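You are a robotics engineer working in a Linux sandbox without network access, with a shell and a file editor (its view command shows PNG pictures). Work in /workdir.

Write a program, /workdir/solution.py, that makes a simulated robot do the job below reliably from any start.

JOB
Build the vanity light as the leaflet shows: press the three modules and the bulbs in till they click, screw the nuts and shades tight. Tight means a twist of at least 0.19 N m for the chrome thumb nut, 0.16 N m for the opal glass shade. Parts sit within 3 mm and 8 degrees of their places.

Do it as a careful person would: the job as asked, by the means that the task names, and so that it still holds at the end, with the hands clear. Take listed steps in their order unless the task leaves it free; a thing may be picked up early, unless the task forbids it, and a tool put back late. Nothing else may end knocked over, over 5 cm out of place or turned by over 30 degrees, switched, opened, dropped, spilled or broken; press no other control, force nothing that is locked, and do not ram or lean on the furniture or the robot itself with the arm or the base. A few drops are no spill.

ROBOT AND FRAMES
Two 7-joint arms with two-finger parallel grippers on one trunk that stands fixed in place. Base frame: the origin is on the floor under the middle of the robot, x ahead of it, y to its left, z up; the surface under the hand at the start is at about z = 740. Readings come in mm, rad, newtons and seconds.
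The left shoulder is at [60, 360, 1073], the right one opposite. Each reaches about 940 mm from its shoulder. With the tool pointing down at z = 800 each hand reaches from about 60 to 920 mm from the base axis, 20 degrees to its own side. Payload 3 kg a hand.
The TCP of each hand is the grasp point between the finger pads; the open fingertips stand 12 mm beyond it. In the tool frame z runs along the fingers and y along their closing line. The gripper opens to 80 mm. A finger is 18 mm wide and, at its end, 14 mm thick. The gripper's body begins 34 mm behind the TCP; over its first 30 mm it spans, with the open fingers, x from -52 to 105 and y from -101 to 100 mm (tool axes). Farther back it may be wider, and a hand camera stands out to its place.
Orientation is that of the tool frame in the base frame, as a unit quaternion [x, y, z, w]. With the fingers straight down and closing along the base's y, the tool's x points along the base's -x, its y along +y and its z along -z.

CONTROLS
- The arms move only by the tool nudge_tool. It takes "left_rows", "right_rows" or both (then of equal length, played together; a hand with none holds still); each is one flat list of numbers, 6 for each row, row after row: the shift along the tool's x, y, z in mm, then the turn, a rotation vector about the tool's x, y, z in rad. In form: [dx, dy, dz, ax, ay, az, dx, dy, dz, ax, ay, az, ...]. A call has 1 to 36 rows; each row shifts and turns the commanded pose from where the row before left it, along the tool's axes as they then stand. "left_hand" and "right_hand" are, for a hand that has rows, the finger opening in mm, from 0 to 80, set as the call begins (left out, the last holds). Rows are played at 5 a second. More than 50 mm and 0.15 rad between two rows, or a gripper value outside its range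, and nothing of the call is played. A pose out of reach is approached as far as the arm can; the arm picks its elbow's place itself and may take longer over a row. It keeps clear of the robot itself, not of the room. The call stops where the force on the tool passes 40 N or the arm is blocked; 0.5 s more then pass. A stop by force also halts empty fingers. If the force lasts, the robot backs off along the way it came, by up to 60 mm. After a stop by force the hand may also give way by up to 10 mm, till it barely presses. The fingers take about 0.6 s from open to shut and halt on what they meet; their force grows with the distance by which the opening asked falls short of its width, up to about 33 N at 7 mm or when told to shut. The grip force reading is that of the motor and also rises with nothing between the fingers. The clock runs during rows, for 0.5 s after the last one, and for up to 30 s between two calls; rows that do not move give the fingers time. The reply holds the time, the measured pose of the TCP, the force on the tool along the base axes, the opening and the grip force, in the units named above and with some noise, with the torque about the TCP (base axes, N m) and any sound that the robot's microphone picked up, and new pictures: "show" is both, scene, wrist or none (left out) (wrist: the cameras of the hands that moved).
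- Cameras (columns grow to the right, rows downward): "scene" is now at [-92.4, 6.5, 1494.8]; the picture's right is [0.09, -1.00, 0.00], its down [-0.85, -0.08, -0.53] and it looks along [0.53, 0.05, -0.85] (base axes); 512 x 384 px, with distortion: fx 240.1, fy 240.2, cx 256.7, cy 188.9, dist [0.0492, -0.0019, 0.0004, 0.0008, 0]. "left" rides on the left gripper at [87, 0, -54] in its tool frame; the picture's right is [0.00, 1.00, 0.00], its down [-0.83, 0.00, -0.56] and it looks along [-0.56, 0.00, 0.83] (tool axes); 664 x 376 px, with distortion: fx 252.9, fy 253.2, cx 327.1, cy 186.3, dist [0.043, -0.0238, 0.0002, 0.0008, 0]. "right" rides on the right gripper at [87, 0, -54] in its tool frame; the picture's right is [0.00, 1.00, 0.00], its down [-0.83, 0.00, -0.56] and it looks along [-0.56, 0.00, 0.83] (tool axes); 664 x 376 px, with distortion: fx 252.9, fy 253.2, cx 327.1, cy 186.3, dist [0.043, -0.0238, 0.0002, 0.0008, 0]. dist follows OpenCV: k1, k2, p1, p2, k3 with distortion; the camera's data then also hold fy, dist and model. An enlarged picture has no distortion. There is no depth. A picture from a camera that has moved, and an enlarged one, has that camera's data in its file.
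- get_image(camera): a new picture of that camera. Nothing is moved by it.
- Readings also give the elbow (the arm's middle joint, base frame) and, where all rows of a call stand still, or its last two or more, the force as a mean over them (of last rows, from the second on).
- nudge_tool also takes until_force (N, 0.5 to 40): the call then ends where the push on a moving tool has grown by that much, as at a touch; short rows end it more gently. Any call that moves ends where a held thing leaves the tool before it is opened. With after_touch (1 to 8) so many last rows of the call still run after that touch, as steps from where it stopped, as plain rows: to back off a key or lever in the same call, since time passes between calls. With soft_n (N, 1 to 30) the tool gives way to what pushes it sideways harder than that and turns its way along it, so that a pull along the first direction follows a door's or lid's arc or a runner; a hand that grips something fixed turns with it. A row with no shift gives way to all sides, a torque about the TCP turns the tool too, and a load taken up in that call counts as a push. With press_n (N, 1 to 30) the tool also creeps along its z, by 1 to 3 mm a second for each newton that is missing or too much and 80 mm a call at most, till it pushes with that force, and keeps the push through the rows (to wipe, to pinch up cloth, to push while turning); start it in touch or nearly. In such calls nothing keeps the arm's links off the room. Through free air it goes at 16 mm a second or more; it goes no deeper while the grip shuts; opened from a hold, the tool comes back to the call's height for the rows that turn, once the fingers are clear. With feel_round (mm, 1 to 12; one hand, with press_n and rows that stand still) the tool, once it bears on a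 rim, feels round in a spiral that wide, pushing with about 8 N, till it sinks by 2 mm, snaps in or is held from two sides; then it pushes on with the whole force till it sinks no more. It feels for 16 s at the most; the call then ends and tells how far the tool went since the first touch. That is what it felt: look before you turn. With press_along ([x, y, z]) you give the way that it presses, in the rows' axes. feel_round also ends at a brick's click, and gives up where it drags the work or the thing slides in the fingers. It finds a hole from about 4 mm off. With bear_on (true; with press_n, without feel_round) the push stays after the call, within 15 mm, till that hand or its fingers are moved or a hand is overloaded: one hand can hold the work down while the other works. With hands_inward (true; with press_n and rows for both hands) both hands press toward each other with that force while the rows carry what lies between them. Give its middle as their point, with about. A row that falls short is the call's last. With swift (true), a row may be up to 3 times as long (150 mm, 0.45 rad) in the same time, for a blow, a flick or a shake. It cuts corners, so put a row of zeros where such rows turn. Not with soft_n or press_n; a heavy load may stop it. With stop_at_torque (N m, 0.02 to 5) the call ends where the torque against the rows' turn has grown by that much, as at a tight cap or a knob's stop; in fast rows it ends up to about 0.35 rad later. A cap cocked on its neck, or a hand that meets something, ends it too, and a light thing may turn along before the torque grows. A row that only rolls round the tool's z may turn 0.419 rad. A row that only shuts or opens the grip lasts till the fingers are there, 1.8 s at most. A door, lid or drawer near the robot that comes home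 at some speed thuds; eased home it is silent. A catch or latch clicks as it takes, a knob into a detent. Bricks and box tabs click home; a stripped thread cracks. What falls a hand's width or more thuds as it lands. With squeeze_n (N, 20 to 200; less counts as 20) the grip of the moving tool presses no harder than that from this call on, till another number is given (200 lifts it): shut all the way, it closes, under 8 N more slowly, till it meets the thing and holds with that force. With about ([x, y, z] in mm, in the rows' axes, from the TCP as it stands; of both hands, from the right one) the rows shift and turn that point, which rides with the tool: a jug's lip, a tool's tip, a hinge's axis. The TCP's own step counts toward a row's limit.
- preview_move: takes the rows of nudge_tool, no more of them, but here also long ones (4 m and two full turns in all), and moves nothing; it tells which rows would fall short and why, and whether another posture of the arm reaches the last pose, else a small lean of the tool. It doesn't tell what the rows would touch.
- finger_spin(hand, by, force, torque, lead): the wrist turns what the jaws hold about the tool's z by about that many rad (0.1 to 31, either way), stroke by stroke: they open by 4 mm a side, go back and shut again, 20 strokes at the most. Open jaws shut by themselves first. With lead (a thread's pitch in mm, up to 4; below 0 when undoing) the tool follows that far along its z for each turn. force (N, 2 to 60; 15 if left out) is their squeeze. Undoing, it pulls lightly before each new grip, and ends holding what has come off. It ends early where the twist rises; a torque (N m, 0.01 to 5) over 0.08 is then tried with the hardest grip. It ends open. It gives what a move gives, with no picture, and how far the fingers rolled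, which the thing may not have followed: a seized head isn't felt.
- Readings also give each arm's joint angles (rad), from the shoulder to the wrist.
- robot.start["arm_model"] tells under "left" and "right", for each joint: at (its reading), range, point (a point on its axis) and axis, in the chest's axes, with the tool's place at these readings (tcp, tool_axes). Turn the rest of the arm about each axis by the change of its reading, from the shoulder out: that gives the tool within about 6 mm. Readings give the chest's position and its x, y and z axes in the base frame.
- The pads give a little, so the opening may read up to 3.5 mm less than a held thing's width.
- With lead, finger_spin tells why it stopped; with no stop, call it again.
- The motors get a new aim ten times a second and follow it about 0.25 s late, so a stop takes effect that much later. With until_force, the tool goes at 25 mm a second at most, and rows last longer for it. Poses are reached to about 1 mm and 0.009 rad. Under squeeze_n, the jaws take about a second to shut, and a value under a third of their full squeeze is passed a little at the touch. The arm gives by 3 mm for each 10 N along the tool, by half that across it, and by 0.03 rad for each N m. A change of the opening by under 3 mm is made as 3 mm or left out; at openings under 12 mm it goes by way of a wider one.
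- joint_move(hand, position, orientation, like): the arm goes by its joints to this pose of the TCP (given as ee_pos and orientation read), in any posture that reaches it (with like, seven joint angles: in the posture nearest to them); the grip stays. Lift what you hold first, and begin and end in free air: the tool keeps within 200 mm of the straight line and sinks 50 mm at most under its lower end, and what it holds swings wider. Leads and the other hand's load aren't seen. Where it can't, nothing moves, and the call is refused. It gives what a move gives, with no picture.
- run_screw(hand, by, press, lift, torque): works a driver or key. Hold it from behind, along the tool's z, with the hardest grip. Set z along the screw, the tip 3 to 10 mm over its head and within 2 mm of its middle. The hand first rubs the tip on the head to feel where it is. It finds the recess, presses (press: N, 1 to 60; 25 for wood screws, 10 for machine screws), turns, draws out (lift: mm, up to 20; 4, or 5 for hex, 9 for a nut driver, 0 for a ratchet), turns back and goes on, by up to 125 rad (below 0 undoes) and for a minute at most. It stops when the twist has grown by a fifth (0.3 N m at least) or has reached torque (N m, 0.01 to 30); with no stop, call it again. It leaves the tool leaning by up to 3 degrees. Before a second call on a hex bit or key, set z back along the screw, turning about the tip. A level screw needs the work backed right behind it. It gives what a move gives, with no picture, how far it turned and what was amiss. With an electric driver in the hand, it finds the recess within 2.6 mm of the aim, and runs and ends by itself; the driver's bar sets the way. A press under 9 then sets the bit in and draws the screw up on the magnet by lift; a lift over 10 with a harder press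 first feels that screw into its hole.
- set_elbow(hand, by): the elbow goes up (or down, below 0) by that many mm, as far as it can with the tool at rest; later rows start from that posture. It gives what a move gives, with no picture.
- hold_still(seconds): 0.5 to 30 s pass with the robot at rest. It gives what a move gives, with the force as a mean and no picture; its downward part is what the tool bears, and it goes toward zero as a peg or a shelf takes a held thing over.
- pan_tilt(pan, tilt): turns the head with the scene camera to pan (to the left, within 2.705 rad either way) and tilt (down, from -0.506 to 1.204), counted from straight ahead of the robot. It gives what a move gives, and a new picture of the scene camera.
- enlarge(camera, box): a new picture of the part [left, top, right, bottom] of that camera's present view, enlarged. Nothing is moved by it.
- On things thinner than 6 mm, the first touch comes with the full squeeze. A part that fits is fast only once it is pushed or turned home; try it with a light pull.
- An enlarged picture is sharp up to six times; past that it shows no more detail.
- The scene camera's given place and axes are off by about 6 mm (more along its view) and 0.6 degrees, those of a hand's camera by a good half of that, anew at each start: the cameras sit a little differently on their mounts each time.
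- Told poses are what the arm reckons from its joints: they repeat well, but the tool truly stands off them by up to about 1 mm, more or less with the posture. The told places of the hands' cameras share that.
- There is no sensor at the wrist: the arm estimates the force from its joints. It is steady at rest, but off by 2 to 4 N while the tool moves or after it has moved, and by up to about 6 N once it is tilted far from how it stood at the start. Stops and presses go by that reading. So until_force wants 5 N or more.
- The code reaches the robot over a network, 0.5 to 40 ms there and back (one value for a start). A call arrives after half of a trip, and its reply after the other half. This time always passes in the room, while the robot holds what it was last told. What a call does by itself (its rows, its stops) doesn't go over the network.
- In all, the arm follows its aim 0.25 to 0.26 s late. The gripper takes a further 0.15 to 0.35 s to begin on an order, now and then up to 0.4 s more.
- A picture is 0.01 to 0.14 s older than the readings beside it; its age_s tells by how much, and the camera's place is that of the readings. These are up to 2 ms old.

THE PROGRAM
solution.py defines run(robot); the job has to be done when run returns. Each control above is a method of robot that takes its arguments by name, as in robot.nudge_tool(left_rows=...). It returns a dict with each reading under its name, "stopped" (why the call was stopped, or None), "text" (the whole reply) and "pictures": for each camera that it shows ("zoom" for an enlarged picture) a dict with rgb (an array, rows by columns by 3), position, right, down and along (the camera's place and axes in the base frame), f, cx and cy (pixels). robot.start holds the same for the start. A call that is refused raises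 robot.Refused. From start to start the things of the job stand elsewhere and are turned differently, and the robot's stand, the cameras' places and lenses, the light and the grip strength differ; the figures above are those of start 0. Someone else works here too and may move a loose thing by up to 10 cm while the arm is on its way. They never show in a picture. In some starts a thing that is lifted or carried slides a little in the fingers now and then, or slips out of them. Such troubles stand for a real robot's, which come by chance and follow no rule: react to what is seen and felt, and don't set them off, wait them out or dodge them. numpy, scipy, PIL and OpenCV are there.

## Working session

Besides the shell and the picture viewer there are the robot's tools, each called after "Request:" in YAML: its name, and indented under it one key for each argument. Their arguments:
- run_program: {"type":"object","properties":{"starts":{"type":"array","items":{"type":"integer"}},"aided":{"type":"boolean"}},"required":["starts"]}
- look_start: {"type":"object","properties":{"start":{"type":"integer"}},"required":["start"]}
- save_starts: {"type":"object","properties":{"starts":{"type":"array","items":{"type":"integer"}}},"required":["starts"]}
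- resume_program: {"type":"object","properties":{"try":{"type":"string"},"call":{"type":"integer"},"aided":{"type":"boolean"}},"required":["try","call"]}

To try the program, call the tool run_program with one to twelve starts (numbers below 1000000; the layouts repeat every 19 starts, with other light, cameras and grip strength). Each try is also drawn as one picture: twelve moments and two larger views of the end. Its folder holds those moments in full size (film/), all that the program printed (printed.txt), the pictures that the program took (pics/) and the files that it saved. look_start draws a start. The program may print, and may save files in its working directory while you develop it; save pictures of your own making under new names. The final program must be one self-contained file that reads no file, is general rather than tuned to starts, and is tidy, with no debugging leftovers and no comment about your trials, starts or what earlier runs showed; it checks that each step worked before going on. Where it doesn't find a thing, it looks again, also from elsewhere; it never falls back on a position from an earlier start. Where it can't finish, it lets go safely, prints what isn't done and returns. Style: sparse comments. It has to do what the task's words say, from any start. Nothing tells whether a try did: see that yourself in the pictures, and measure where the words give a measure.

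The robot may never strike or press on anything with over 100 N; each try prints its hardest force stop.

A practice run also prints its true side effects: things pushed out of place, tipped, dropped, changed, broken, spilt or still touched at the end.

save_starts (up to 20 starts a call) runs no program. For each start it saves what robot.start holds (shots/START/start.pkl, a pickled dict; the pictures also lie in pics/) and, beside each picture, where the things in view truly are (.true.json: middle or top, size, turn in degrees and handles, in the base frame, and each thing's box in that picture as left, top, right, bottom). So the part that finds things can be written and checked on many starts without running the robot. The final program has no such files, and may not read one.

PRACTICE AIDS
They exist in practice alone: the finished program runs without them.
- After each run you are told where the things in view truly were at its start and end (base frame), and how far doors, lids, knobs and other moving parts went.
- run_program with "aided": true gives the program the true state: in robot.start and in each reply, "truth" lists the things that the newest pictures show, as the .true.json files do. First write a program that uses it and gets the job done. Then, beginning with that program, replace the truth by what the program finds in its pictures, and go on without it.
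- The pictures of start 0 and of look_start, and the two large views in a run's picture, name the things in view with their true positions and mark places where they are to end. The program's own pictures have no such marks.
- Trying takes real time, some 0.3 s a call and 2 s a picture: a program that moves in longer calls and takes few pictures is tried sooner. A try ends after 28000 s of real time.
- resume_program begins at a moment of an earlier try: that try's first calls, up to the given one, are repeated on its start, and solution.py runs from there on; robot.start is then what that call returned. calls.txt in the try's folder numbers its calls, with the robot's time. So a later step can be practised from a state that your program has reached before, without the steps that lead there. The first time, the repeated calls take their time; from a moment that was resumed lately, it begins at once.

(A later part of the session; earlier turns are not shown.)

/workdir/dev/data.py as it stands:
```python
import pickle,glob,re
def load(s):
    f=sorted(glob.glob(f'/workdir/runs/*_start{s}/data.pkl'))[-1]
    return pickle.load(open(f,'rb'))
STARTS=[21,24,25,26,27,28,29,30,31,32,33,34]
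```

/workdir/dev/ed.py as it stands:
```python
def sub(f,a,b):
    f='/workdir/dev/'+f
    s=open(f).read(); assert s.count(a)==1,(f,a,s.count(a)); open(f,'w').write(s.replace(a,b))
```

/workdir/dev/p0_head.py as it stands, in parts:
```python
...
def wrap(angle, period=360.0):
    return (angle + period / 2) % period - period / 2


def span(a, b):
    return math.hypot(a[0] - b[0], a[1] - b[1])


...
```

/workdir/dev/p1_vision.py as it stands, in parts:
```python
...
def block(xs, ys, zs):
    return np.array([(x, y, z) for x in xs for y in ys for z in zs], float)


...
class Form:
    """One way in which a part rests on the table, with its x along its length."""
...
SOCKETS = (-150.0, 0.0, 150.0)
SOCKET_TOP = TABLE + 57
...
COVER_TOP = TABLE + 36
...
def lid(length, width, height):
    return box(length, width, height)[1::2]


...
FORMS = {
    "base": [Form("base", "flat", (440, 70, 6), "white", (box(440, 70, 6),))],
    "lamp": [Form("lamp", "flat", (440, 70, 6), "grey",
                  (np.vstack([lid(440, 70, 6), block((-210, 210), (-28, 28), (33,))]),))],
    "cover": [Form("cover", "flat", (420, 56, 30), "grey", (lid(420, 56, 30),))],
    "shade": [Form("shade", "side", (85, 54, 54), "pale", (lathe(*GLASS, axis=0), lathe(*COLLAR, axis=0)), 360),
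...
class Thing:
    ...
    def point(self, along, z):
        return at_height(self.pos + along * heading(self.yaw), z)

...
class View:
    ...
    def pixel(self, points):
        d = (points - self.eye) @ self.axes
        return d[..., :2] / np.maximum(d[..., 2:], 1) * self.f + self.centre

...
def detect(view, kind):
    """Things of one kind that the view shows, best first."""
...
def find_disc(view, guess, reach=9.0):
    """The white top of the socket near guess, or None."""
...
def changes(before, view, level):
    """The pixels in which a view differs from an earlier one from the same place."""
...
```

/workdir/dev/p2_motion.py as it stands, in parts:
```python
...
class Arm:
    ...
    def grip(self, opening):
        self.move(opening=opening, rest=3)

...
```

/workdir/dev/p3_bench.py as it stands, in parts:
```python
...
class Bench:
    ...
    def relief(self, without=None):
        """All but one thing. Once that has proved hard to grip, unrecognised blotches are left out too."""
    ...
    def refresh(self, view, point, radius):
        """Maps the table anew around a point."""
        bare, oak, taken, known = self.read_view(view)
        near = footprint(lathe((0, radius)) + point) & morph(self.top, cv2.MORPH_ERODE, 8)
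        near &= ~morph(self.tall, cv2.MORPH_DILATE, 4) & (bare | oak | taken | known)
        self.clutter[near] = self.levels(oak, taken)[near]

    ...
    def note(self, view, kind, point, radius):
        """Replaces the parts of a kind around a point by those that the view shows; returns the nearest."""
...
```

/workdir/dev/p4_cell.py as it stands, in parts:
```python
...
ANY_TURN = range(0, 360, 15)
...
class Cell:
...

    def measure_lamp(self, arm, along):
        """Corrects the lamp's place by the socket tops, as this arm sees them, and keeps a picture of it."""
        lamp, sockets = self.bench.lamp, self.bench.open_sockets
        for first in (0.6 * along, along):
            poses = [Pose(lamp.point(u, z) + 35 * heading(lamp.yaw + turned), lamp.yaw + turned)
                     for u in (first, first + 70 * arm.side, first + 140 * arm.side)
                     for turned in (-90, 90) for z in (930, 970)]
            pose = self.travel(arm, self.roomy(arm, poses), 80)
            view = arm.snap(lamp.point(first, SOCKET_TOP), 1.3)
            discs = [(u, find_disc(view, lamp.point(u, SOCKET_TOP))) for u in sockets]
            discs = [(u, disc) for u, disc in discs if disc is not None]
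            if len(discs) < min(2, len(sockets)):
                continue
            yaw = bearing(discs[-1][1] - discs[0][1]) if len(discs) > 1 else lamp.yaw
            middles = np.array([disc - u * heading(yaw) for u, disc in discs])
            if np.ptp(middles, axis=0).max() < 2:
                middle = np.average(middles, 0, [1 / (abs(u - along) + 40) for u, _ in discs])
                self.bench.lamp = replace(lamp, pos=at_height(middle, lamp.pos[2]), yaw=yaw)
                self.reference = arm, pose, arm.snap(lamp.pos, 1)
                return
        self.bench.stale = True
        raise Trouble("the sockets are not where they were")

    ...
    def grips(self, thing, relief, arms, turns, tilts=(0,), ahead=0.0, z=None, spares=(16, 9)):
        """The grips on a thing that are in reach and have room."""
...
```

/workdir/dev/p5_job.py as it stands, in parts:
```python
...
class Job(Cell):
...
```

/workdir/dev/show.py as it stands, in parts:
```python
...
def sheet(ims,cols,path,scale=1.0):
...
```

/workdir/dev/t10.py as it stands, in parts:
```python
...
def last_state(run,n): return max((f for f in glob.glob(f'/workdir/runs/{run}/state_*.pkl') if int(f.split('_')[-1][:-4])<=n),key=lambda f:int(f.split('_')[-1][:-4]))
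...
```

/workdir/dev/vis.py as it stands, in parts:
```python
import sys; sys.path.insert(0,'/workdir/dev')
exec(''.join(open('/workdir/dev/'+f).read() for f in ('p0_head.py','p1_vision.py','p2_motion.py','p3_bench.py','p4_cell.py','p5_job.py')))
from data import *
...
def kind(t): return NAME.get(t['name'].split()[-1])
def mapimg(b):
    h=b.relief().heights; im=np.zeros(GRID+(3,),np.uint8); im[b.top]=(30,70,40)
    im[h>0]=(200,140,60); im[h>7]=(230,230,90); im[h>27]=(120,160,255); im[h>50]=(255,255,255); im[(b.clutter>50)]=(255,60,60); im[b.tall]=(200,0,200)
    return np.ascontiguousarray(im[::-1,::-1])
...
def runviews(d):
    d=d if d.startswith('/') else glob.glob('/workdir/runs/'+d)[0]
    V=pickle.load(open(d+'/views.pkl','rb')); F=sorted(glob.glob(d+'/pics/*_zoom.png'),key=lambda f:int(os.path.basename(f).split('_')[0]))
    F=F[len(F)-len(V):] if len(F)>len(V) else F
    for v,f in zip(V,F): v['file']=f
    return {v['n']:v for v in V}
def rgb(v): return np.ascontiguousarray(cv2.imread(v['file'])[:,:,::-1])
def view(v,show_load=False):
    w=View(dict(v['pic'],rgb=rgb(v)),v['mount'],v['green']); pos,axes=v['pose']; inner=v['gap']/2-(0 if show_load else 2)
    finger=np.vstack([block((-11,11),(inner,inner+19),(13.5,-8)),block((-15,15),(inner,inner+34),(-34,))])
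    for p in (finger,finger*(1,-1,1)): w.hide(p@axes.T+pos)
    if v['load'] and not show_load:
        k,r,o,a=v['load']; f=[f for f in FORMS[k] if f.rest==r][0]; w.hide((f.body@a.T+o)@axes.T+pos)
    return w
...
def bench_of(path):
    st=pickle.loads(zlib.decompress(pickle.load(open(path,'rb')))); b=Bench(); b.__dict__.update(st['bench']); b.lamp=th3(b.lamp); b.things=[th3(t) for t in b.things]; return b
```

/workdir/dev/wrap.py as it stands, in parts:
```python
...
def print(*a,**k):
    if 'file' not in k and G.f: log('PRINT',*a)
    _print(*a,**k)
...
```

View /tmp/a.png

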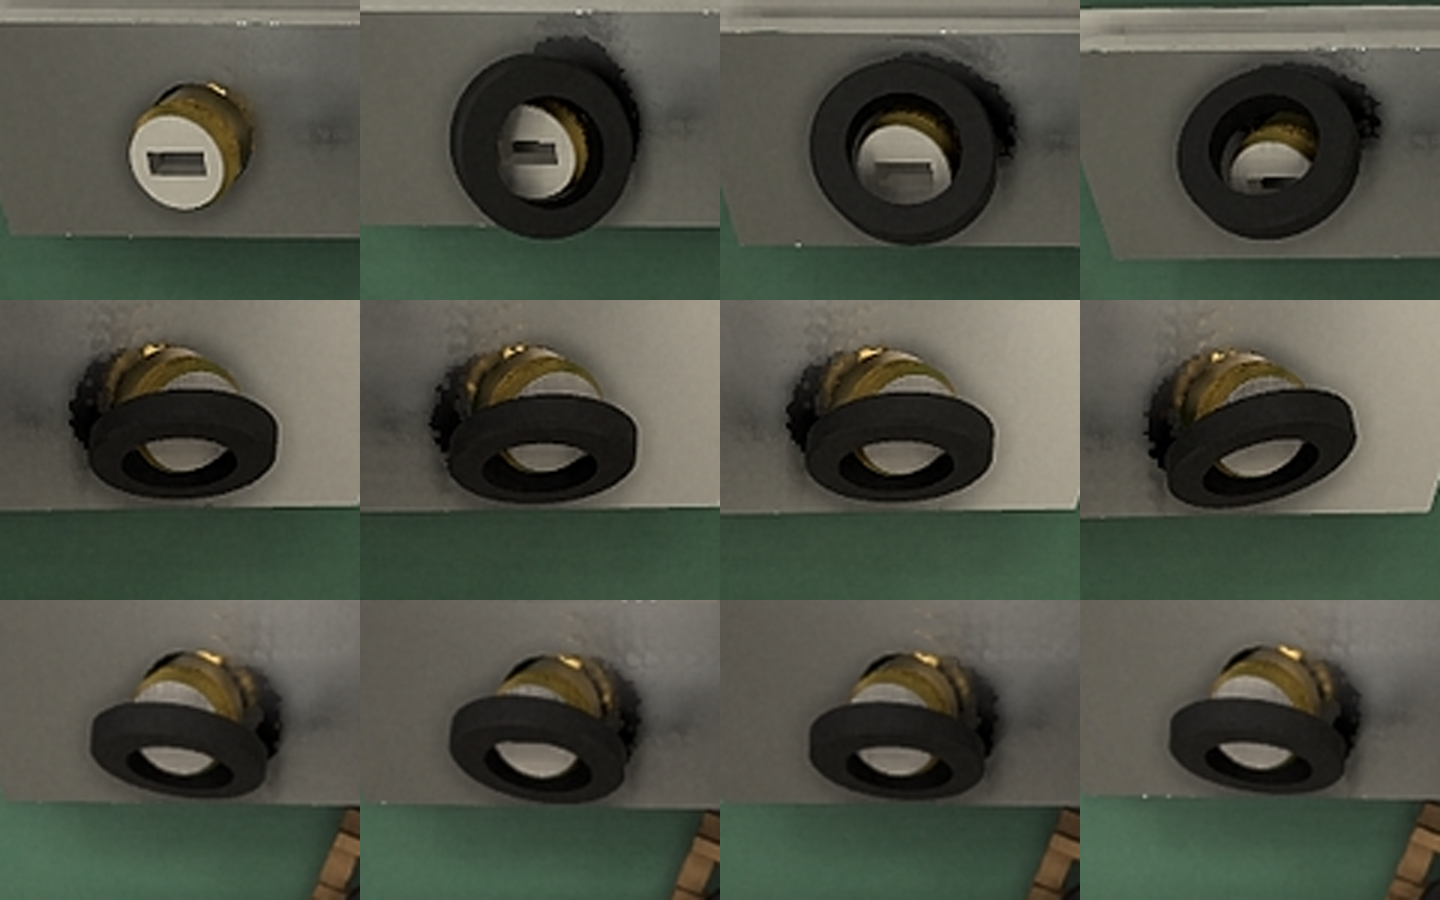

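```bash
cd /workdir/dev && ./L 027_start35 | grep -B5 -A2 "no way" | head -40; echo ....; ./L 027_start43 | grep -B6 -A3 "no way" | head -30;  echo ....; ./L 027_start46 | grep -B6 -A3 "no room" | head -24; echo ...; ./L 027_start38 | grep -A7 "TEST" | cut -c1-200| head -50; ./L 027_start43 | grep -A7 "TEST"
```

```text
[617 t1250] picked shade gap 53.2 40.0 offset [-0.   0.   7.2]
[628 t1271] sight left shade side [636.4 221.1 767. ] yaw 58.8 sc 0.86 err [-0.6  0.1  0. ] 89.8
[628 t1271] plan left [625.  202.3 774. ] y59 t10 open 70.0 room 16 ease 63 -> [670.1 316.2 805.6] y89 t-78
[633 t1277] lamp [530.4  -7. ] 94.35 true ([531.0, -7.0, 768.0], -86.0)
[640 t1288] picked shade gap 53.0 39.9 offset [-20.8   0.   10.5]
[640 t1288] PRINT the left arm has no way to its goal; trying again
[653 t1310] sight right shade side [428.7 392.6 767. ] yaw 53.5 sc 0.82 err [0.7 0.6 0. ] 0.5
[653 t1310] plan right [415.6 375.  774. ] y54 t20 open 70.0 room 24 ease 31 -> [453.6 367.2 804.5] y204 t-70
--
[712 t1476] ===== fit_shade(0.0,) cpu 57
[715 t1480] sight left shade side [627.7 210.4 767. ] yaw 56.9 sc 0.75 err [-1.3  0.4  0. ] 89.9
[715 t1480] plan left [615.7 192.  774. ] y57 t10 open 70.0 room 16 ease 63 -> [670.3 316.2 805.6] y87 t-78
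[720 t1485] lamp [530.2  -6.8] 94.33 true ([531.0, -7.0, 768.0], -86.0)
[727 t1495] picked shade gap 53.0 40.1 offset [-20.8  -0.   10.7]
[727 t1495] PRINT the left arm has no way to its goal; trying again
[737 t1510] sight left shade side [643.  172.7 767. ] yaw 57.5 sc 0.53 err [-1.   0.7  1. ] -89.5
[737 t1510] plan left [631.2 154.1 774. ] y58 t10 open 70.0 room 10 ease 59 -> [637.1 195.5 805.6] y118 t-78
--
[795 t1669] ===== fit_shade(150.0,) cpu 60
[798 t1673] sight left shade side [548.1 283.5 767. ] yaw -76.9 sc 0.78 err [-0.9  0.5  0. ] -89.9
[798 t1673] plan left [543.1 304.9 774. ] y-77 t20 open 70.0 room 24 ease 57 -> [544.9 305.2 804.5] y-137 t-70
[803 t1678] lamp [530.2  -6.9] 94.34 true ([531.0, -7.0, 768.0], -86.0)
[810 t1690] picked shade gap 53.5 40.0 offset [-18.    0.   14.1]
[810 t1690] PRINT the left arm has no way to its goal; trying again
[828 t1714] sight left shade side [540.4 341.7 767. ] yaw -76.2 sc 0.88 err [-0.6 -0.3  0. ] 89.8
[828 t1714] plan left [535.1 363.1 774. ] y-76 t20 open 70.0 room 24 ease 61 -> [551.7 333.2 804.5] y-76 t-70
[833 t1719] lamp [530.2  -6.9] 94.34 true ([531.0, -7.0, 768.0], -86.0)
[840 t1733] picked shade gap 53.2 39.4 offset [-17.8  -0.   14.5]
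[840 t1733] PRINT the left arm has no way to its goal; trying again
[858 t1756] sight left shade side [532.1 369.8 767. ] yaw -73.9 sc 0.88 err [-0.9 -0.2  0. ] -89.9
[858 t1756] plan left [526.  390.9 774. ] y-74 t20 open 70.0 room 24 ease 61 -> [515.1 365.  804.5] y-134 t-70
....
[421 t874] spin (20.071, False) [530.7  85.8 796. ] None None
[422 t938] spin (15.882, False) [530.6  85.1 794.9] None None
[423 t964] spin (3.002, False) [530.5  85.  794.4] None None
[438 t982] wring 0.32 [530.5  85.1 793.9] None
[443 t990] probe 1.2
[443 t990] ===== fit_ring(-150.0,) cpu 85
[443 t990] PRINT the left arm has no way to its goal; trying again
[443 t990] PRINT the left arm has no way to its goal; trying again
[443 t990] PRINT the left arm has no way to its goal; trying again
[443 t990] PRINT the left arm has no way to its goal; trying again
[443 t990] PRINT the left arm has no way to its goal; trying again
[443 t990] PRINT the left arm has no way to its goal; trying again
[443 t990] PRINT the left arm has no way to its goal; trying again
[443 t990] PRINT the left arm has no way to its goal; trying again
[443 t990] PRINT the left arm has no way to its goal; trying again
[443 t990] PRINT the left arm has no way to its goal; trying again
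[445 t1003] PRINT not fitted: ring, ring, ring, bulb, bulb, bulb, shade, shade, shade
[445 t1003] END cpu 97
....
[648 t1330]   inhand bulb err [-1.9 -0.5  0.6] tilt 0 yaw -0.5 
[648 t1330] touch left bulb off [ 0.1 -1.   5.3] dyaw -0.09 yaw -91
[649 t1333] feel [0.9, 0.3, -5.1] it sank and bears again, or is held from two sides []
[657 t1338] press True [618.4 213.2 833.5] ['snap']
[659 t1342] ===== fit_shade(-150.0,) cpu 52
[663 t1349] sight left shade side [743.8 214.2 767. ] yaw 60.7 sc 0.87 err [-1.2  0.2  0. ] -0.3
[663 t1349] PRINT there is no room to grip the shade; trying again
[667 t1355] sight left shade side [669.9 380.5 767. ] yaw 137.8 sc 0.90 err [-0.1 -0.5  0. ] -0.2
[667 t1355] plan left [669.9 380.5 774. ] y318 t0 open 70.0 room 24 ease 81 -> [670. 370. 774.] y348 t0
[672 t1360] lamp [613.  65.] 88.34 true ([615.0, 65.0, 768.0], -92.0)
--
[817 t1656] touch left shade off [ 0.5 -0.2  6.2] dyaw -0.17 yaw -2
[818 t1731] spin (19.059, True) [612.8  64.7 861. ] rose to the torque asked for None
[825 t1740] wring 0.28 [612.9  64.8 861.3] None
[830 t1748] probe 0.4
[830 t1748] ===== fit_shade(150.0,) cpu 61
[835 t1755] sight left shade side [743.7 214.4 767. ] yaw 60.7 sc 0.89 err [-1.3  0.4  0. ] -0.3
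[835 t1755] PRINT there is no room to grip the shade; trying again
[839 t1759] sight left shade side [743.9 214.4 767. ] yaw 60.7 sc 0.88 err [-1.1  0.4  0. ] -0.3
[839 t1759] PRINT there is no room to grip the shade; trying again
[843 t1763] sight left shade side [743.9 214.2 767. ] yaw 60.7 sc 0.86 err [-1.1  0.2  0. ] -0.3
[843 t1763] PRINT there is no room to grip the shade; trying again
[847 t1766] sight left shade side [743.9 214.5 767. ] yaw 60.7 sc 0.89 err [-1.1  0.5  0. ] -0.3
[847 t1766] PRINT there is no room to grip the shade; trying again
...
[72 t117] PRINT TEST drop of ('dimmer', 42.0); trying again
[76 t123] stray NONE | true []
[96 t144] survey cov[425  91]0.93; sha[719 265]0.75; sha[522 462]0.54; sha[531 312]0.53; bul[ 663 -154]0.77; bul[ 463 -254]0.76; bul[ 668 -325]0.63; rin[637 -15]0.87; rin
[99 t175] print_on 0.93
[99 t175] sight right dimmer flat [482.8 -14.6 750. ] yaw 133.4 sc 0.64 err [0.8 0.4 0. ] -0.6
[99 t175] plan right [482.8 -14.6 764. ] y343 t0 open 61.033320996790806 room 6 ease 57 -> [ 520. -410.  764.] y343 t0
[104 t180] lamp [560.6  26.5] 89.01 true ([560.0, 26.0, 768.0], -91.0)
[111 t190] picked dimmer gap 29.3 30.3 offset [ 0.1  0.  13.5]
--
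[344 t665] PRINT TEST drop of ('nut', 75.0); trying again
[348 t668] stray nut flat [554.1  65.8 784. ] yaw 0.0 sc 0.76 err [-1.9  4.8  0. ] 0.0 | true [([34.0, 3.0, 41.0], 0), ([-76.0, -1.0, 41.0], 0)]
[381 t715] survey sha[532 311]0.78; sha[720 265]0.72; bul[ 664 -152]0.77; bul[ 467 -251]0.70; bul[ 670 -325]0.61; rin[640 133]0.90; rin[639  59]0.85; rin[638 -14]0.81; nu
[386 t740] sight left nut flat [464.6  39.  748. ] yaw -7.7 sc 0.97 err [0.6 1.  0. ] 0.0
[386 t740] plan left [464.6  39.  755.5] y7 t0 open 42.0 room 6 ease 45 -> None
[393 t747] PRINT the sockets are not where they were; trying again
[413 t768] survey sha[532 311]0.77; sha[720 264]0.73; sha[522 461]0.46; bul[ 664 -152]0.77; bul[ 464 -254]0.73; bul[ 669 -326]0.69; rin[640 132]0.86; rin[638  59]0.86; ri
[418 t792] sight left nut flat [464.3  39.4 748. ] yaw -3.6 sc 0.97 err [0.3 1.4 0. ] 0.0
--
[480 t1019] PRINT TEST drop of ('ring', -150.0); trying again
[484 t1023] stray ring flat [ 542.3 -105.3  780. ] yaw 0.0 sc 0.85 err [  2.3  -1.3 -12. ] 0.0 | true [([-131.0, 16.0, 49.0], 37)]
[520 t1072] survey sha[720 264]0.75; sha[521 462]0.55; sha[531 313]0.54; bul[ 463 -254]0.79; bul[ 663 -154]0.77; bul[ 668 -325]0.64; rin[640 134]0.89; rin[638  60]0.84
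[525 t1098] sight left ring flat [639.9  60.2 753. ] yaw 2.7 sc 0.92 err [-0.1  1.2  0. ] 0.0
[525 t1098] plan left [639.9  60.2 762.8] y333 t0 open 60.0 room 6 ease 93 -> None
[530 t1103] lamp [557.3  27.6] 89.18 true ([557.0, 27.0, 768.0], -91.0)
[537 t1113] picked ring gap 35.5 3.1 offset [ 0.4 -0.   9.5]
[544 t1122]   inhand ring err [ 0.4  0.1 -0.4] tilt 0 yaw -63.4 
--
[570 t1155] PRINT TEST drop of ('ring', 0.0); trying again
[574 t1159] stray ring flat [550.9  51.  780. ] yaw 0.0 sc 0.87 err [  0.9   1.  -12. ] 0.0 | true [([22.0, 7.0, 49.0], 37), ([-151.0, -1.0, 37.0], 0)]
[580 t1170] PRINT the ring slipped out of the fingers; trying again
[584 t1175] stray ring flat [546.3 -37.1 780. ] yaw 0.0 sc 0.35 | true [([11.0, 14.0, 52.0], 48), ([-142.0, 9.0, 37.0], 0)]
[592 t1190] PRINT the fingers did not close on the ring; trying again
[598 t1199] stray ring flat [543.9 -33.7 780. ] yaw 0.0 sc 0.22 | true [([11.0, 15.0, 52.0], 48), ([-142.0, 9.0, 37.0], 0)]
[606 t1215] PRINT the ring slipped out of the fingers; trying again
[612 t1223] stray ring flat [545.9 -36.9 780. ] yaw 0.0 sc 0.35 | true [([11.0, 15.0, 52.0], 48), ([-142.0, 9.0, 37.0], 0)]
[286 t417] PRINT TEST drop of ('nut', -75.0); trying again
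[290 t421] stray NONE | true [([-102.0, 24.0, 41.0], 0)]
[310 t444] survey sha[653 207]0.81; sha[578 424]0.69; sha[402 329]0.68; bul[ 666 -226]0.91; bul[ 532 -414]0.79; bul[ 672 -376]0.72; rin[695 -60]0.84; rin[701  87]0.84; ri
[313 t467] sight right nut flat [ 513.1 -362.3  748. ] yaw -1.8 sc 0.98 err [0.1 0.7 0. ] 0.0
[313 t467] plan right [ 513.1 -362.3  755.5] y313 t0 open 42.0 room 16 ease 25 -> None
[318 t473] lamp [528.3  11.1] 87.25 true ([528.0, 10.0, 768.0], -92.0)
[325 t483] picked nut gap 24.7 35.4 offset [ 0.2 -0.   7.3]
[332 t494]   inhand nut err [ 0.8 -0.3  0.2] tilt 1 yaw 76.7 
```

```bash
cd /workdir/dev && cat t10.py t11.py; W=170 ./D 027_start43 436 445;  W=170 ./D 027_start35 634 645; ls ../runs/027_start43/*.pkl ../runs/027_start35/*.pkl
```

```text
from vis import *
import time
class R:
    start=pickle.load(open('../shots/0/start.pkl','rb'))
def last_state(run,n): return max((f for f in glob.glob(f'/workdir/runs/{run}/state_*.pkl') if int(f.split('_')[-1][:-4])<=n),key=lambda f:int(f.split('_')[-1][:-4]))
def d_pose(p): return p and f"{p.pos} y{wrap(p.yaw):.0f} t{p.tilt:.0f}"
def wanted(j,k,along=0):
    if k in MODULES: return partial(j.grips,arms=j.arms_for(MODULE_PLACES[k],770),turns=(0,180))
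    if k=='cover': return partial(j.grips,arms=j.arms_for(0,776),turns=(0,180))
    if k=='bulb': return partial(j.grips,arms=[j.other(a) for a in j.arms_for(along,835)],turns=(180,),ahead=-8)
    return partial(j.grips,arms=j.arms_for(along,800),turns=ANY_TURN)
if __name__=='__main__':
  for run,n,k in (('024_start6',311,'ring'),('024_start0',408,'bulb')):
    j=Job(R); b=j.bench=bench_of(last_state(run,n)); V=runviews(run); n=max(m for m in V if m<=n); v=view(V[n]); p=V[n]['point']
    t=b.note(v,k,p,45); b.refresh(v,p,130); t0=time.time(); print(t.pos,t.yaw)
    try: p=j.choose(t,wanted(j,k),j.arms[1]); print(p.arm.name,d_pose(p.grip),p.opening,p.room,d_pose(p.place),time.time()-t0)
    except Trouble as e: print(e,time.time()-t0)
from t10 import *
# plan every thing of a surveyed state
for run in sys.argv[1:]:
  for d in sorted(glob.glob('/workdir/runs/'+run)):
    F=sorted(glob.glob(d+'/state_*.pkl'),key=lambda f:int(f.split('_')[-1][:-4]))
    j=Job(R); b=j.bench=bench_of(F[1]); out=[]; t0=time.time()
    for t in list(b.things):
        if t.kind in MODULES and t.form.rest!='flat': pass
        for along in ({'nut':STUDS,'bulb':(-150,150),'ring':(-150,150)}.get(t.kind,(0,))):
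            try:
                p=j.choose(t,wanted(j,t.kind,along),None)
                if p.room<6 or (p.place and not (t.kind=='shade' and p.grip.tilt in(10,20) )): out.append(f"{t.kind}{t.pos[:2].astype(int)} {p.arm.name[0]} r{p.room} t{p.grip.tilt}"+(' move' if p.place else ''))
            except Trouble as e: out.append(f"!!!{t.kind}{t.pos[:2].astype(int)}")
    print(d[-11:],len(b.things),round(time.time()-t0),sorted(set(out)))
print(j.arms[0].posture(j.arms[0].home))
[436 t980]   . l [530.5, 85.1, 794.0] F [-0.4, -0.2, 0.4] g 24.3 34.9 q [-0.3  0.7  0.8  2.2 -0.9  0.7 -3.1]   
[437 t981]   . l [530.5, 85.1, 794.0] F [-0.2, 0.0, 0.7] g 24.3 34.8 q [-0.3  0.7  0.8  2.2 -0.9  0.7 -3.1]   
[438 t982]   . l [530.5, 85.1, 793.9] F [0.5, 0.0, 0.2] g 38.4 0.1 q [-0.3  0.7  0.8  2.2 -0.9  0.7 -3.1] {'left_hand': 38.0}  
[438 t982] wring 0.32 [530.5  85.1 793.9] None
[439 t983]   . l [531.0, 85.0, 823.9] F [0.6, -0.4, -0.4] g 38.4 0.1 q [-0.4  0.7  0.9  2.2 -0.8  0.7 -3.2]   
[440 t985]   . l [530.9, 86.4, 839.7] F [1.0, -1.1, -0.2] g 0.0 24.9 q [-0.4  0.6  0.9  2.2 -0.8  0.7 -3.2] {'left_hand': 0.0}  
[441 t986]   . l [529.9, 86.2, 810.2] F [0.8, -1.7, 1.3] g 0.0 24.8 q [-0.4  0.7  0.8  2.2 -0.9  0.7 -3.1] {'until_force': 7.0}  
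[442 t988]   . l [529.9, 85.6, 805.2] F [0.7, -1.0, 2.1] g 0.0 24.9 q [-0.3  0.7  0.8  2.2 -0.9  0.7 -3.1] {'until_force': 7.0} TOUCH 
[443 t990]   . l [529.6, 86.2, 840.9] F [0.6, -0.4, -0.2] g 0.0 24.7 q [-0.4  0.6  0.9  2.2 -0.8  0.7 -3.2]   
[443 t990] probe 1.2
[443 t990] ===== fit_ring(-150.0,) cpu 85
[443 t990] PRINT the left arm has no way to its goal; trying again
[443 t990] PRINT the left arm has no way to its goal; trying again
[443 t990] PRINT the left arm has no way to its goal; trying again
[443 t990] PRINT the left arm has no way to its goal; trying again
[443 t990] PRINT the left arm has no way to its goal; trying again
[443 t990] PRINT the left arm has no way to its goal; trying again
[443 t990] PRINT the left arm has no way to its goal; trying again
[443 t990] PRINT the left arm has no way to its goal; trying again
[443 t990] PRINT the left arm has no way to its goal; trying again
[443 t990] PRINT the left arm has no way to its goal; trying again
[444 t1002]   . r joint_ [399.5, -450.2, 1380.1] F [1.0, -1.1, 1.9] g 79.4 0.1 q [-0.2 -0.5 -0.   1.8 -0.   1.9 -0.3]   
[445 t1003]   . r [400.6, -449.8, 1379.7] F [-0.8, -1.2, 2.1] g 79.4 0.0 q [-0.2 -0.5 -0.   1.7 -0.   1.9 -0.3]   
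[445 t1003] PRINT not fitted: ring, ring, ring, bulb, bulb, bulb, shade, shade, shade
[445 t1003] END cpu 97
[634 t1279]   . l joint_ [625.0, 202.6, 923.0] F [0.3, -0.4, 0.6] g 79.2 0.2 q [ 0.3  0.3 -0.   2.1 -0.3  0.7  1.5]   
[635 t1281]   . l [624.8, 202.1, 828.3] F [-0.3, -1.2, -0.4] g 70.4 0.1 q [ 0.3  0.5 -0.   2.1 -0.3  0.5  1.6] {'left_hand': 70.0}  
[637 t1284]   . l [625.0, 202.2, 781.3] F [0.7, 0.5, 1.3] g 70.4 0.1 q [ 0.3  0.6 -0.1  2.1 -0.3  0.4  1.6] {'until_force': 7.0}  
[638 t1285]   . l [625.0, 202.0, 773.7] F [0.8, -0.1, 1.0] g 70.4 0.0 q [ 0.3  0.6 -0.1  2.1 -0.3  0.4  1.6] {'until_force': 7.0}  
[639 t1287]   . l [624.9, 201.9, 773.8] F [0.7, -0.1, 1.2] g 53.0 38.9 q [ 0.3  0.6 -0.1  2.1 -0.3  0.4  1.6] {'left_hand': 0.0}  
[640 t1288]   . l [624.3, 203.1, 798.9] F [0.7, 0.2, -0.6] g 53.0 39.9 q [ 0.3  0.5 -0.1  2.1 -0.3  0.5  1.6]   
[640 t1288] picked shade gap 53.0 39.9 offset [-20.8   0.   10.5]
[640 t1288] PRINT the left arm has no way to its goal; trying again
[641 t1290]   . l [624.9, 202.5, 824.3] F [0.2, -0.9, -1.5] g 53.0 40.5 q [ 0.3  0.5 -0.   2.1 -0.3  0.5  1.6]   
[642 t1291]   . l joint_ [630.5, 204.4, 843.9] F [-1.2, -0.2, -1.0] g 53.0 39.3 q [0.2 0.5 0.  2.  0.3 0.7 1.1]   
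[643 t1292]   . l [630.4, 204.4, 813.6] F [0.1, 1.3, -0.8] g 53.0 39.2 q [0.2 0.5 0.  2.  0.3 0.7 1. ]   
[644 t1295]   . l [630.4, 203.5, 789.6] F [-0.9, -0.4, 2.3] g 53.0 39.8 q [0.2 0.6 0.  2.  0.3 0.6 1. ] {'until_force': 7.0}  
[645 t1296]   . l [629.8, 203.8, 788.0] F [-0.5, -0.3, -0.1] g 79.0 0.1 q [0.2 0.6 0.  2.  0.3 0.6 1. ] {'left_hand': 79.0}  
../runs/027_start35/state_0.pkl
../runs/027_start35/state_150.pkl
../runs/027_start35/state_182.pkl
../runs/027_start35/state_210.pkl
../runs/027_start35/state_254.pkl
../runs/027_start35/state_300.pkl
../runs/027_start35/state_332.pkl
../runs/027_start35/state_361.pkl
../runs/027_start35/state_392.pkl
../runs/027_start35/state_454.pkl
../runs/027_start35/state_513.pkl
../runs/027_start35/state_601.pkl
../runs/027_start35/state_712.pkl
../runs/027_start35/state_795.pkl
../runs/027_start35/state_88.pkl
../runs/027_start35/views.pkl
../runs/027_start43/state_0.pkl
../runs/027_start43/state_101.pkl
../runs/027_start43/state_194.pkl
../runs/027_start43/state_232.pkl
../runs/027_start43/state_266.pkl
../runs/027_start43/state_350.pkl
../runs/027_start43/state_443.pkl
../runs/027_start43/views.pkl
```

```bash
cd /workdir/dev && cat > /tmp/v.py <<'E'
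import sys; sys.path.insert(0,'/workdir/dev')
from vis import *
from t10 import *
ims=[]
V=runviews('027_start38')
for n in (389,390,391,392,393):
    if n in V:
        v=V[n]; w=view(v); img=rgb(v); lamp=Thing(FORMS['base'][0],*v['lamp'])
        for u in SOCKETS:
            d=find_disc(w,lamp.point(u,SOCKET_TOP)); print(n,u,None if d is None else d-lamp.point(u,SOCKET_TOP))
            cv2.circle(img,tuple(w.pixel(lamp.point(u,SOCKET_TOP)).astype(int).tolist()),3,(255,0,255),-1)
        ims.append(img)
V=runviews('027_start43')
ns=[n for n in V if n<=290]; a=[n for n in ns if V[n]['tag'][-1]=='measure_lamp'][-1]; b=ns[-1]
ims+=[rgb(V[b]),np.dstack([changes(view(V[a]),view(V[b]),COVER_TOP)*255]*3)]
V=runviews('027_start46'); ims.append(rgb(V[835]))
j=Job(R); b=j.bench=bench_of(last_state('027_start46',835)); ims.append(cv2.resize(mapimg(b),(664,415))[:376])
sheet(ims,2,'/tmp/a.png',1)
E
python3 /tmp/v.py
```

```text
390 -150.0 None
390 0.0 None
390 150.0 None
393 -150.0 None
393 0.0 None
393 150.0 None
```

View /tmp/a.png

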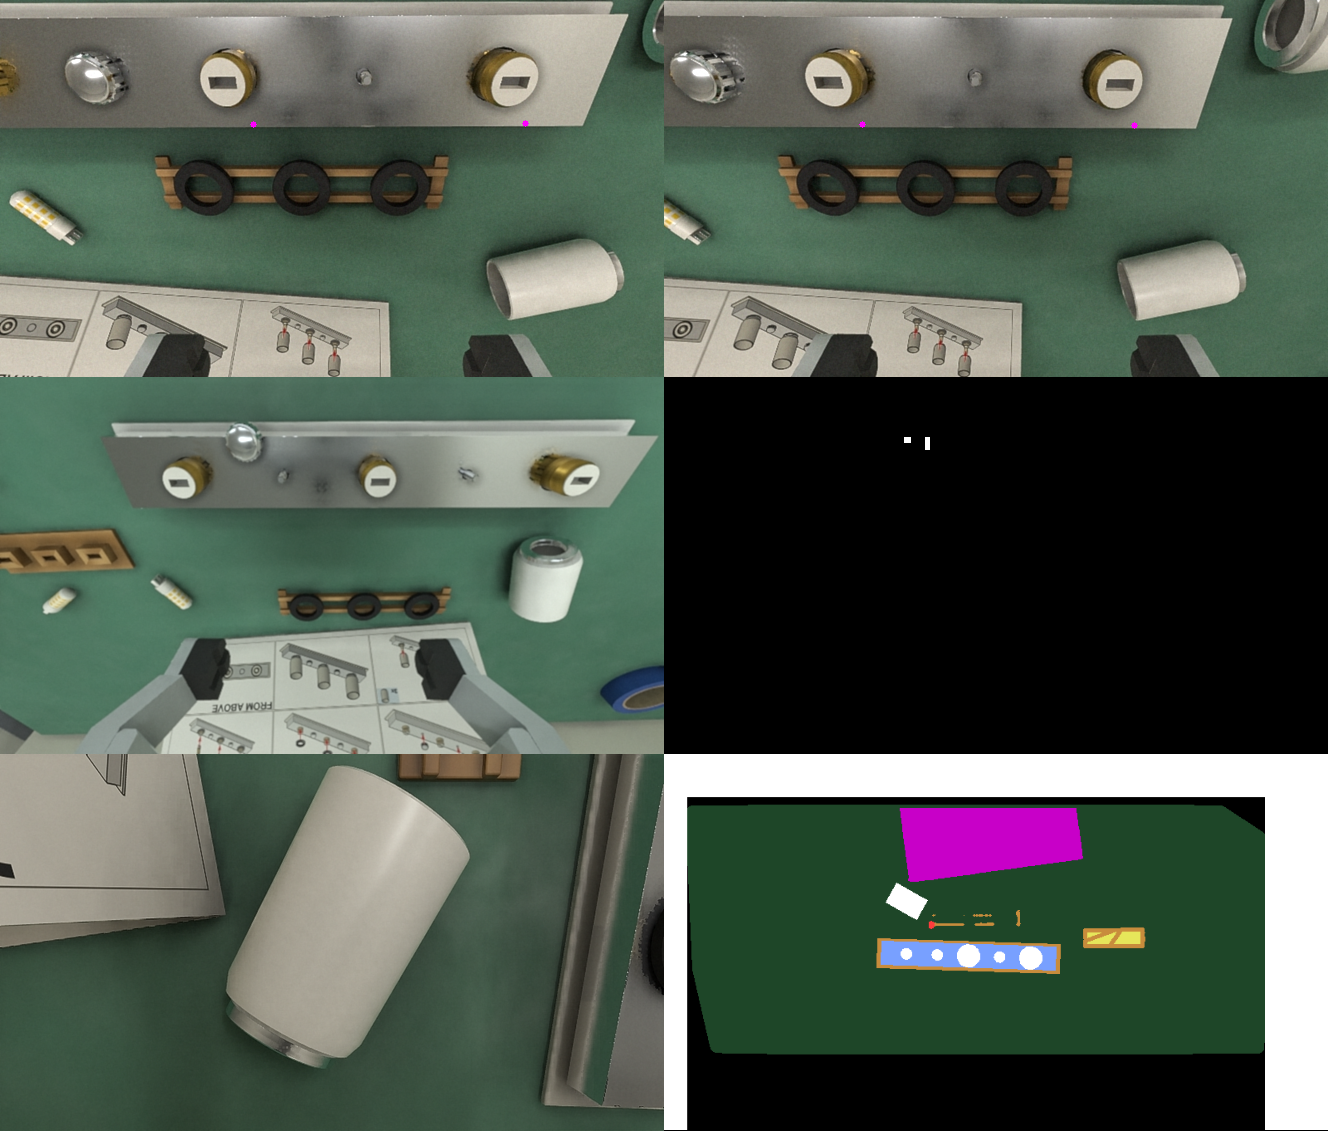

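```bash
cd /workdir/dev && cat > /tmp/v.py <<'E'
import sys; sys.path.insert(0,'/workdir/dev')
from vis import *
from t10 import *
j=Job(R); b=j.bench=bench_of(last_state('027_start46',835)); V=runviews('027_start46'); v=view(V[835]); p=V[835]['point']
t=b.note(v,'shade',p,45); b.refresh(v,p,130); rel=b.relief(without=t)
turns=[turned for turned in ANY_TURN if abs(wrap(turned, 90)) < 40]
for ahead in (-28,-14,0,14,28):
    P=list(j.grips(t,rel,j.arms,turns,(0,15,-15,30,-30,45,-45),ahead))
    print(ahead,[(p.arm.name[0],round(wrap(p.grip.yaw-t.yaw)),p.grip.tilt,p.room) for p in sorted(P,key=lambda p:-p.worth)[:8]])
# lamp refits
for d in sorted(glob.glob('/workdir/runs/027_*')):
    V=runviews(d); ns=[n for n in V if 'overview' in V[n]['tag'] and n>300]
    for k in range(0,min(len(ns),12),6):
        g=ns[k:k+6]; u=[t for n in g for t in V[n]['truth'] if kind(t)=='base'][0]
        S=[t for n in g for t in detect(view(V[n]),'lamp')]
        print(d[-7:],[(round(t.score,2),(t.pos-u['centre'])[:2].round().tolist(),round(wrap(t.yaw-u['yaw'],180))) for t in S])
E
python3 /tmp/v.py
```

```text
-28 [('l', -15, 15, 2), ('l', -15, 15, 2)]
-14 []
0 []
14 []
28 [('l', 165, -15, 2), ('l', 165, -15, 2), ('l', 15, -45, 2), ('l', 15, -45, 4), ('l', 15, -45, 2), ('l', 15, -45, 4)]
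start36 [(0.44, [-258.0, 203.0], 3), (0.44, [-256.0, 478.0], 3), (0.45, [-257.0, -238.0], 3), (0.43, [-256.0, -498.0], 3), (0.47, [228.0, -101.0], 5), (0.83, [1.0, -1.0], 0), (0.41, [230.0, -132.0], 5), (0.45, [-257.0, -130.0], 3), (0.45, [-257.0, 136.0], 3)]
start36 [(0.46, [-254.0, 68.0], 3), (0.46, [-252.0, 335.0], 3), (0.35, [22.0, -1.0], -1), (0.46, [-253.0, -369.0], 3), (0.42, [217.0, -731.0], -87), (0.43, [229.0, -112.0], 5), (0.54, [22.0, 17.0], 0), (0.46, [-252.0, -235.0], 3), (0.45, [-253.0, 33.0], 3)]
start37 [(0.56, [1.0, 31.0], 1), (0.4, [-247.0, 495.0], -1), (0.39, [-247.0, 42.0], -1), (0.44, [-249.0, -275.0], -1), (0.96, [-0.0, -0.0], 0), (0.52, [258.0, -69.0], 3), (0.46, [-248.0, -223.0], -1), (0.45, [-248.0, 78.0], -1)]
start37 [(0.53, [261.0, -82.0], 3), (0.46, [-242.0, 285.0], -1), (0.46, [-242.0, 8.0], -1), (0.46, [-243.0, -409.0], -1), (0.51, [194.0, -744.0], 89), (0.45, [259.0, -83.0], 3), (0.46, [-243.0, -320.0], -1), (0.46, [-243.0, -45.0], -1)]
start38 [(0.46, [-263.0, 357.0], 1), (0.46, [-264.0, 96.0], 1), (0.46, [-263.0, -334.0], 1), (0.41, [167.0, -705.0], -89), (0.35, [331.0, -387.0], 55), (0.53, [21.0, 14.0], 0), (0.46, [-265.0, -240.0], 1), (0.46, [-265.0, 26.0], 1)]
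start38 [(0.46, [-265.0, 159.0], 1), (0.46, [-264.0, 426.0], 1), (0.46, [-265.0, -268.0], 1), (0.36, [187.0, -704.0], -89), (0.43, [0.0, 2.0], 0), (0.39, [214.0, -144.0], -5), (0.46, [-267.0, -174.0], 1), (0.46, [-266.0, 94.0], 1)]
start39 [(0.36, [171.0, 711.0], -89), (0.46, [-262.0, 279.0], 1), (0.46, [-262.0, -151.0], 1), (0.46, [-263.0, -417.0], 1), (0.53, [240.0, -61.0], -4), (0.44, [231.0, -139.0], -4), (0.46, [-263.0, -40.0], 1), (0.46, [-262.0, 229.0], 1)]
start39 [(0.62, [-0.0, 33.0], 0), (0.43, [238.0, -66.0], -4), (0.93, [-0.0, -1.0], 0)]
start40 [(0.56, [9.0, 119.0], 0), (0.43, [-274.0, 118.0], 5), (0.42, [-273.0, 521.0], 5), (0.43, [-274.0, -206.0], 5), (0.41, [-273.0, -460.0], 5), (0.38, [-4.0, -39.0], 0), (0.88, [1.0, 1.0], 0), (0.39, [-20.0, -233.0], 0), (0.37, [22.0, 227.0], -1), (0.46, [-273.0, 151.0], 5), (0.44, [-273.0, -141.0], 5)]
start40 [(0.74, [0.0, 13.0], 0), (0.44, [-264.0, 353.0], 5), (0.42, [-266.0, 14.0], 5), (0.42, [-265.0, -458.0], 5), (0.42, [74.0, -727.0], -85), (0.98, [0.0, 1.0], 0), (0.43, [-265.0, 77.0], 5), (0.42, [-264.0, -268.0], 5)]
start43 [(0.46, [-237.0, -452.0], 2), (0.45, [-236.0, -178.0], 2), (0.48, [262.0, -45.0], 5), (0.64, [1.0, 2.0], -1), (0.44, [260.0, -48.0], 5), (0.44, [-236.0, 182.0], 2), (0.44, [-237.0, -146.0], 2), (0.46, [-234.0, 114.0], 1), (0.46, [-231.0, 378.0], 1), (0.36, [18.0, 16.0], -1)]
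start43 [(0.46, [-231.0, -313.0], 3), (0.43, [263.0, -54.0], 6), (0.36, [340.0, 197.0], -51), (0.81, [-0.0, 0.0], 0), (0.46, [-232.0, -202.0], 3), (0.39, [-231.0, 124.0], 3)]
start44 [(0.4, [185.0, 726.0], -90), (0.47, [-278.0, 295.0], 0), (0.46, [-278.0, -381.0], 0), (0.46, [-279.0, -116.0], 0), (0.46, [-278.0, -44.0], 0), (0.46, [-279.0, 221.0], 0), (0.43, [-2.0, 1.0], 0)]
start44 [(0.39, [1.0, 52.0], 0), (0.44, [197.0, -68.0], -8), (0.47, [20.0, 8.0], 0)]
start45 [(0.93, [-0.0, -1.0], 0), (0.43, [278.0, -732.0], -90), (0.43, [244.0, -59.0], 18), (0.79, [-0.0, -1.0], 0)]
```

```bash
cd /workdir/dev && cat > /tmp/e3.py <<'E'
import sys; sys.path.insert(0,'/workdir/dev')
from ed import sub
sub('p1_vision.py','''    "lamp": [Form("lamp", "flat", (440, 70, 6), "grey",
                  (np.vstack([lid(440, 70, 6), block((-210, 210), (-28, 28), (33,))]),))],
''','''    "lamp": [Form("lamp", "flat", (420, 56, 30), "grey", (lid(420, 56, 30),), lift=6)],
''')
E
python3 /tmp/e3.py; cat > /tmp/v.py <<'E'
import sys; sys.path.insert(0,'/workdir/dev')
from vis import *
from t10 import *
for d in sorted(glob.glob('/workdir/runs/027_*')):
    V=runviews(d); ns=[n for n in V if 'overview' in V[n]['tag'] and n>300]
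    for k in range(0,min(len(ns),18),6):
        g=ns[k:k+6]; u=[t for n in g for t in V[n]['truth'] if kind(t)=='base'][0]
        S=[t for n in g for t in detect(view(V[n]),'lamp') if span(t.pos,u['centre'])<130]
        print(d[-7:],[(round(t.score,2),(t.pos-u['centre'])[:2].round().tolist(),round(wrap(t.yaw-u['yaw'],180))) for t in S])
E
python3 /tmp/v.py
```

```text
start36 [(0.49, [-3.0, -1.0], 0)]
start36 [(0.81, [1.0, 9.0], -1), (0.92, [1.0, 2.0], 0)]
start36 [(0.4, [-4.0, -74.0], 0)]
start37 []
start37 [(0.38, [9.0, -8.0], 1)]
start37 [(0.37, [8.0, 33.0], 0)]
start38 [(0.67, [1.0, 11.0], 0), (0.98, [-1.0, 0.0], 0)]
start38 [(0.43, [8.0, 2.0], 0)]
start38 []
start39 []
start39 [(0.69, [1.0, 53.0], 0), (0.95, [0.0, -1.0], 0)]
start39 [(0.4, [-0.0, -129.0], 0), (0.97, [0.0, -1.0], 0)]
start40 [(0.55, [2.0, 1.0], 0)]
start40 []
start40 []
start43 [(0.47, [8.0, 2.0], -1), (0.67, [-2.0, 26.0], -1)]
start43 [(0.96, [1.0, 0.0], 0)]
start44 [(0.39, [-25.0, -54.0], 0), (0.48, [9.0, 0.0], 0), (0.57, [-25.0, 1.0], 0)]
start44 [(0.51, [3.0, 92.0], 0), (0.93, [1.0, 0.0], 0)]
start44 [(0.94, [2.0, -0.0], 0)]
start45 [(0.51, [1.0, 8.0], 0), (0.51, [0.0, -1.0], 0)]
```

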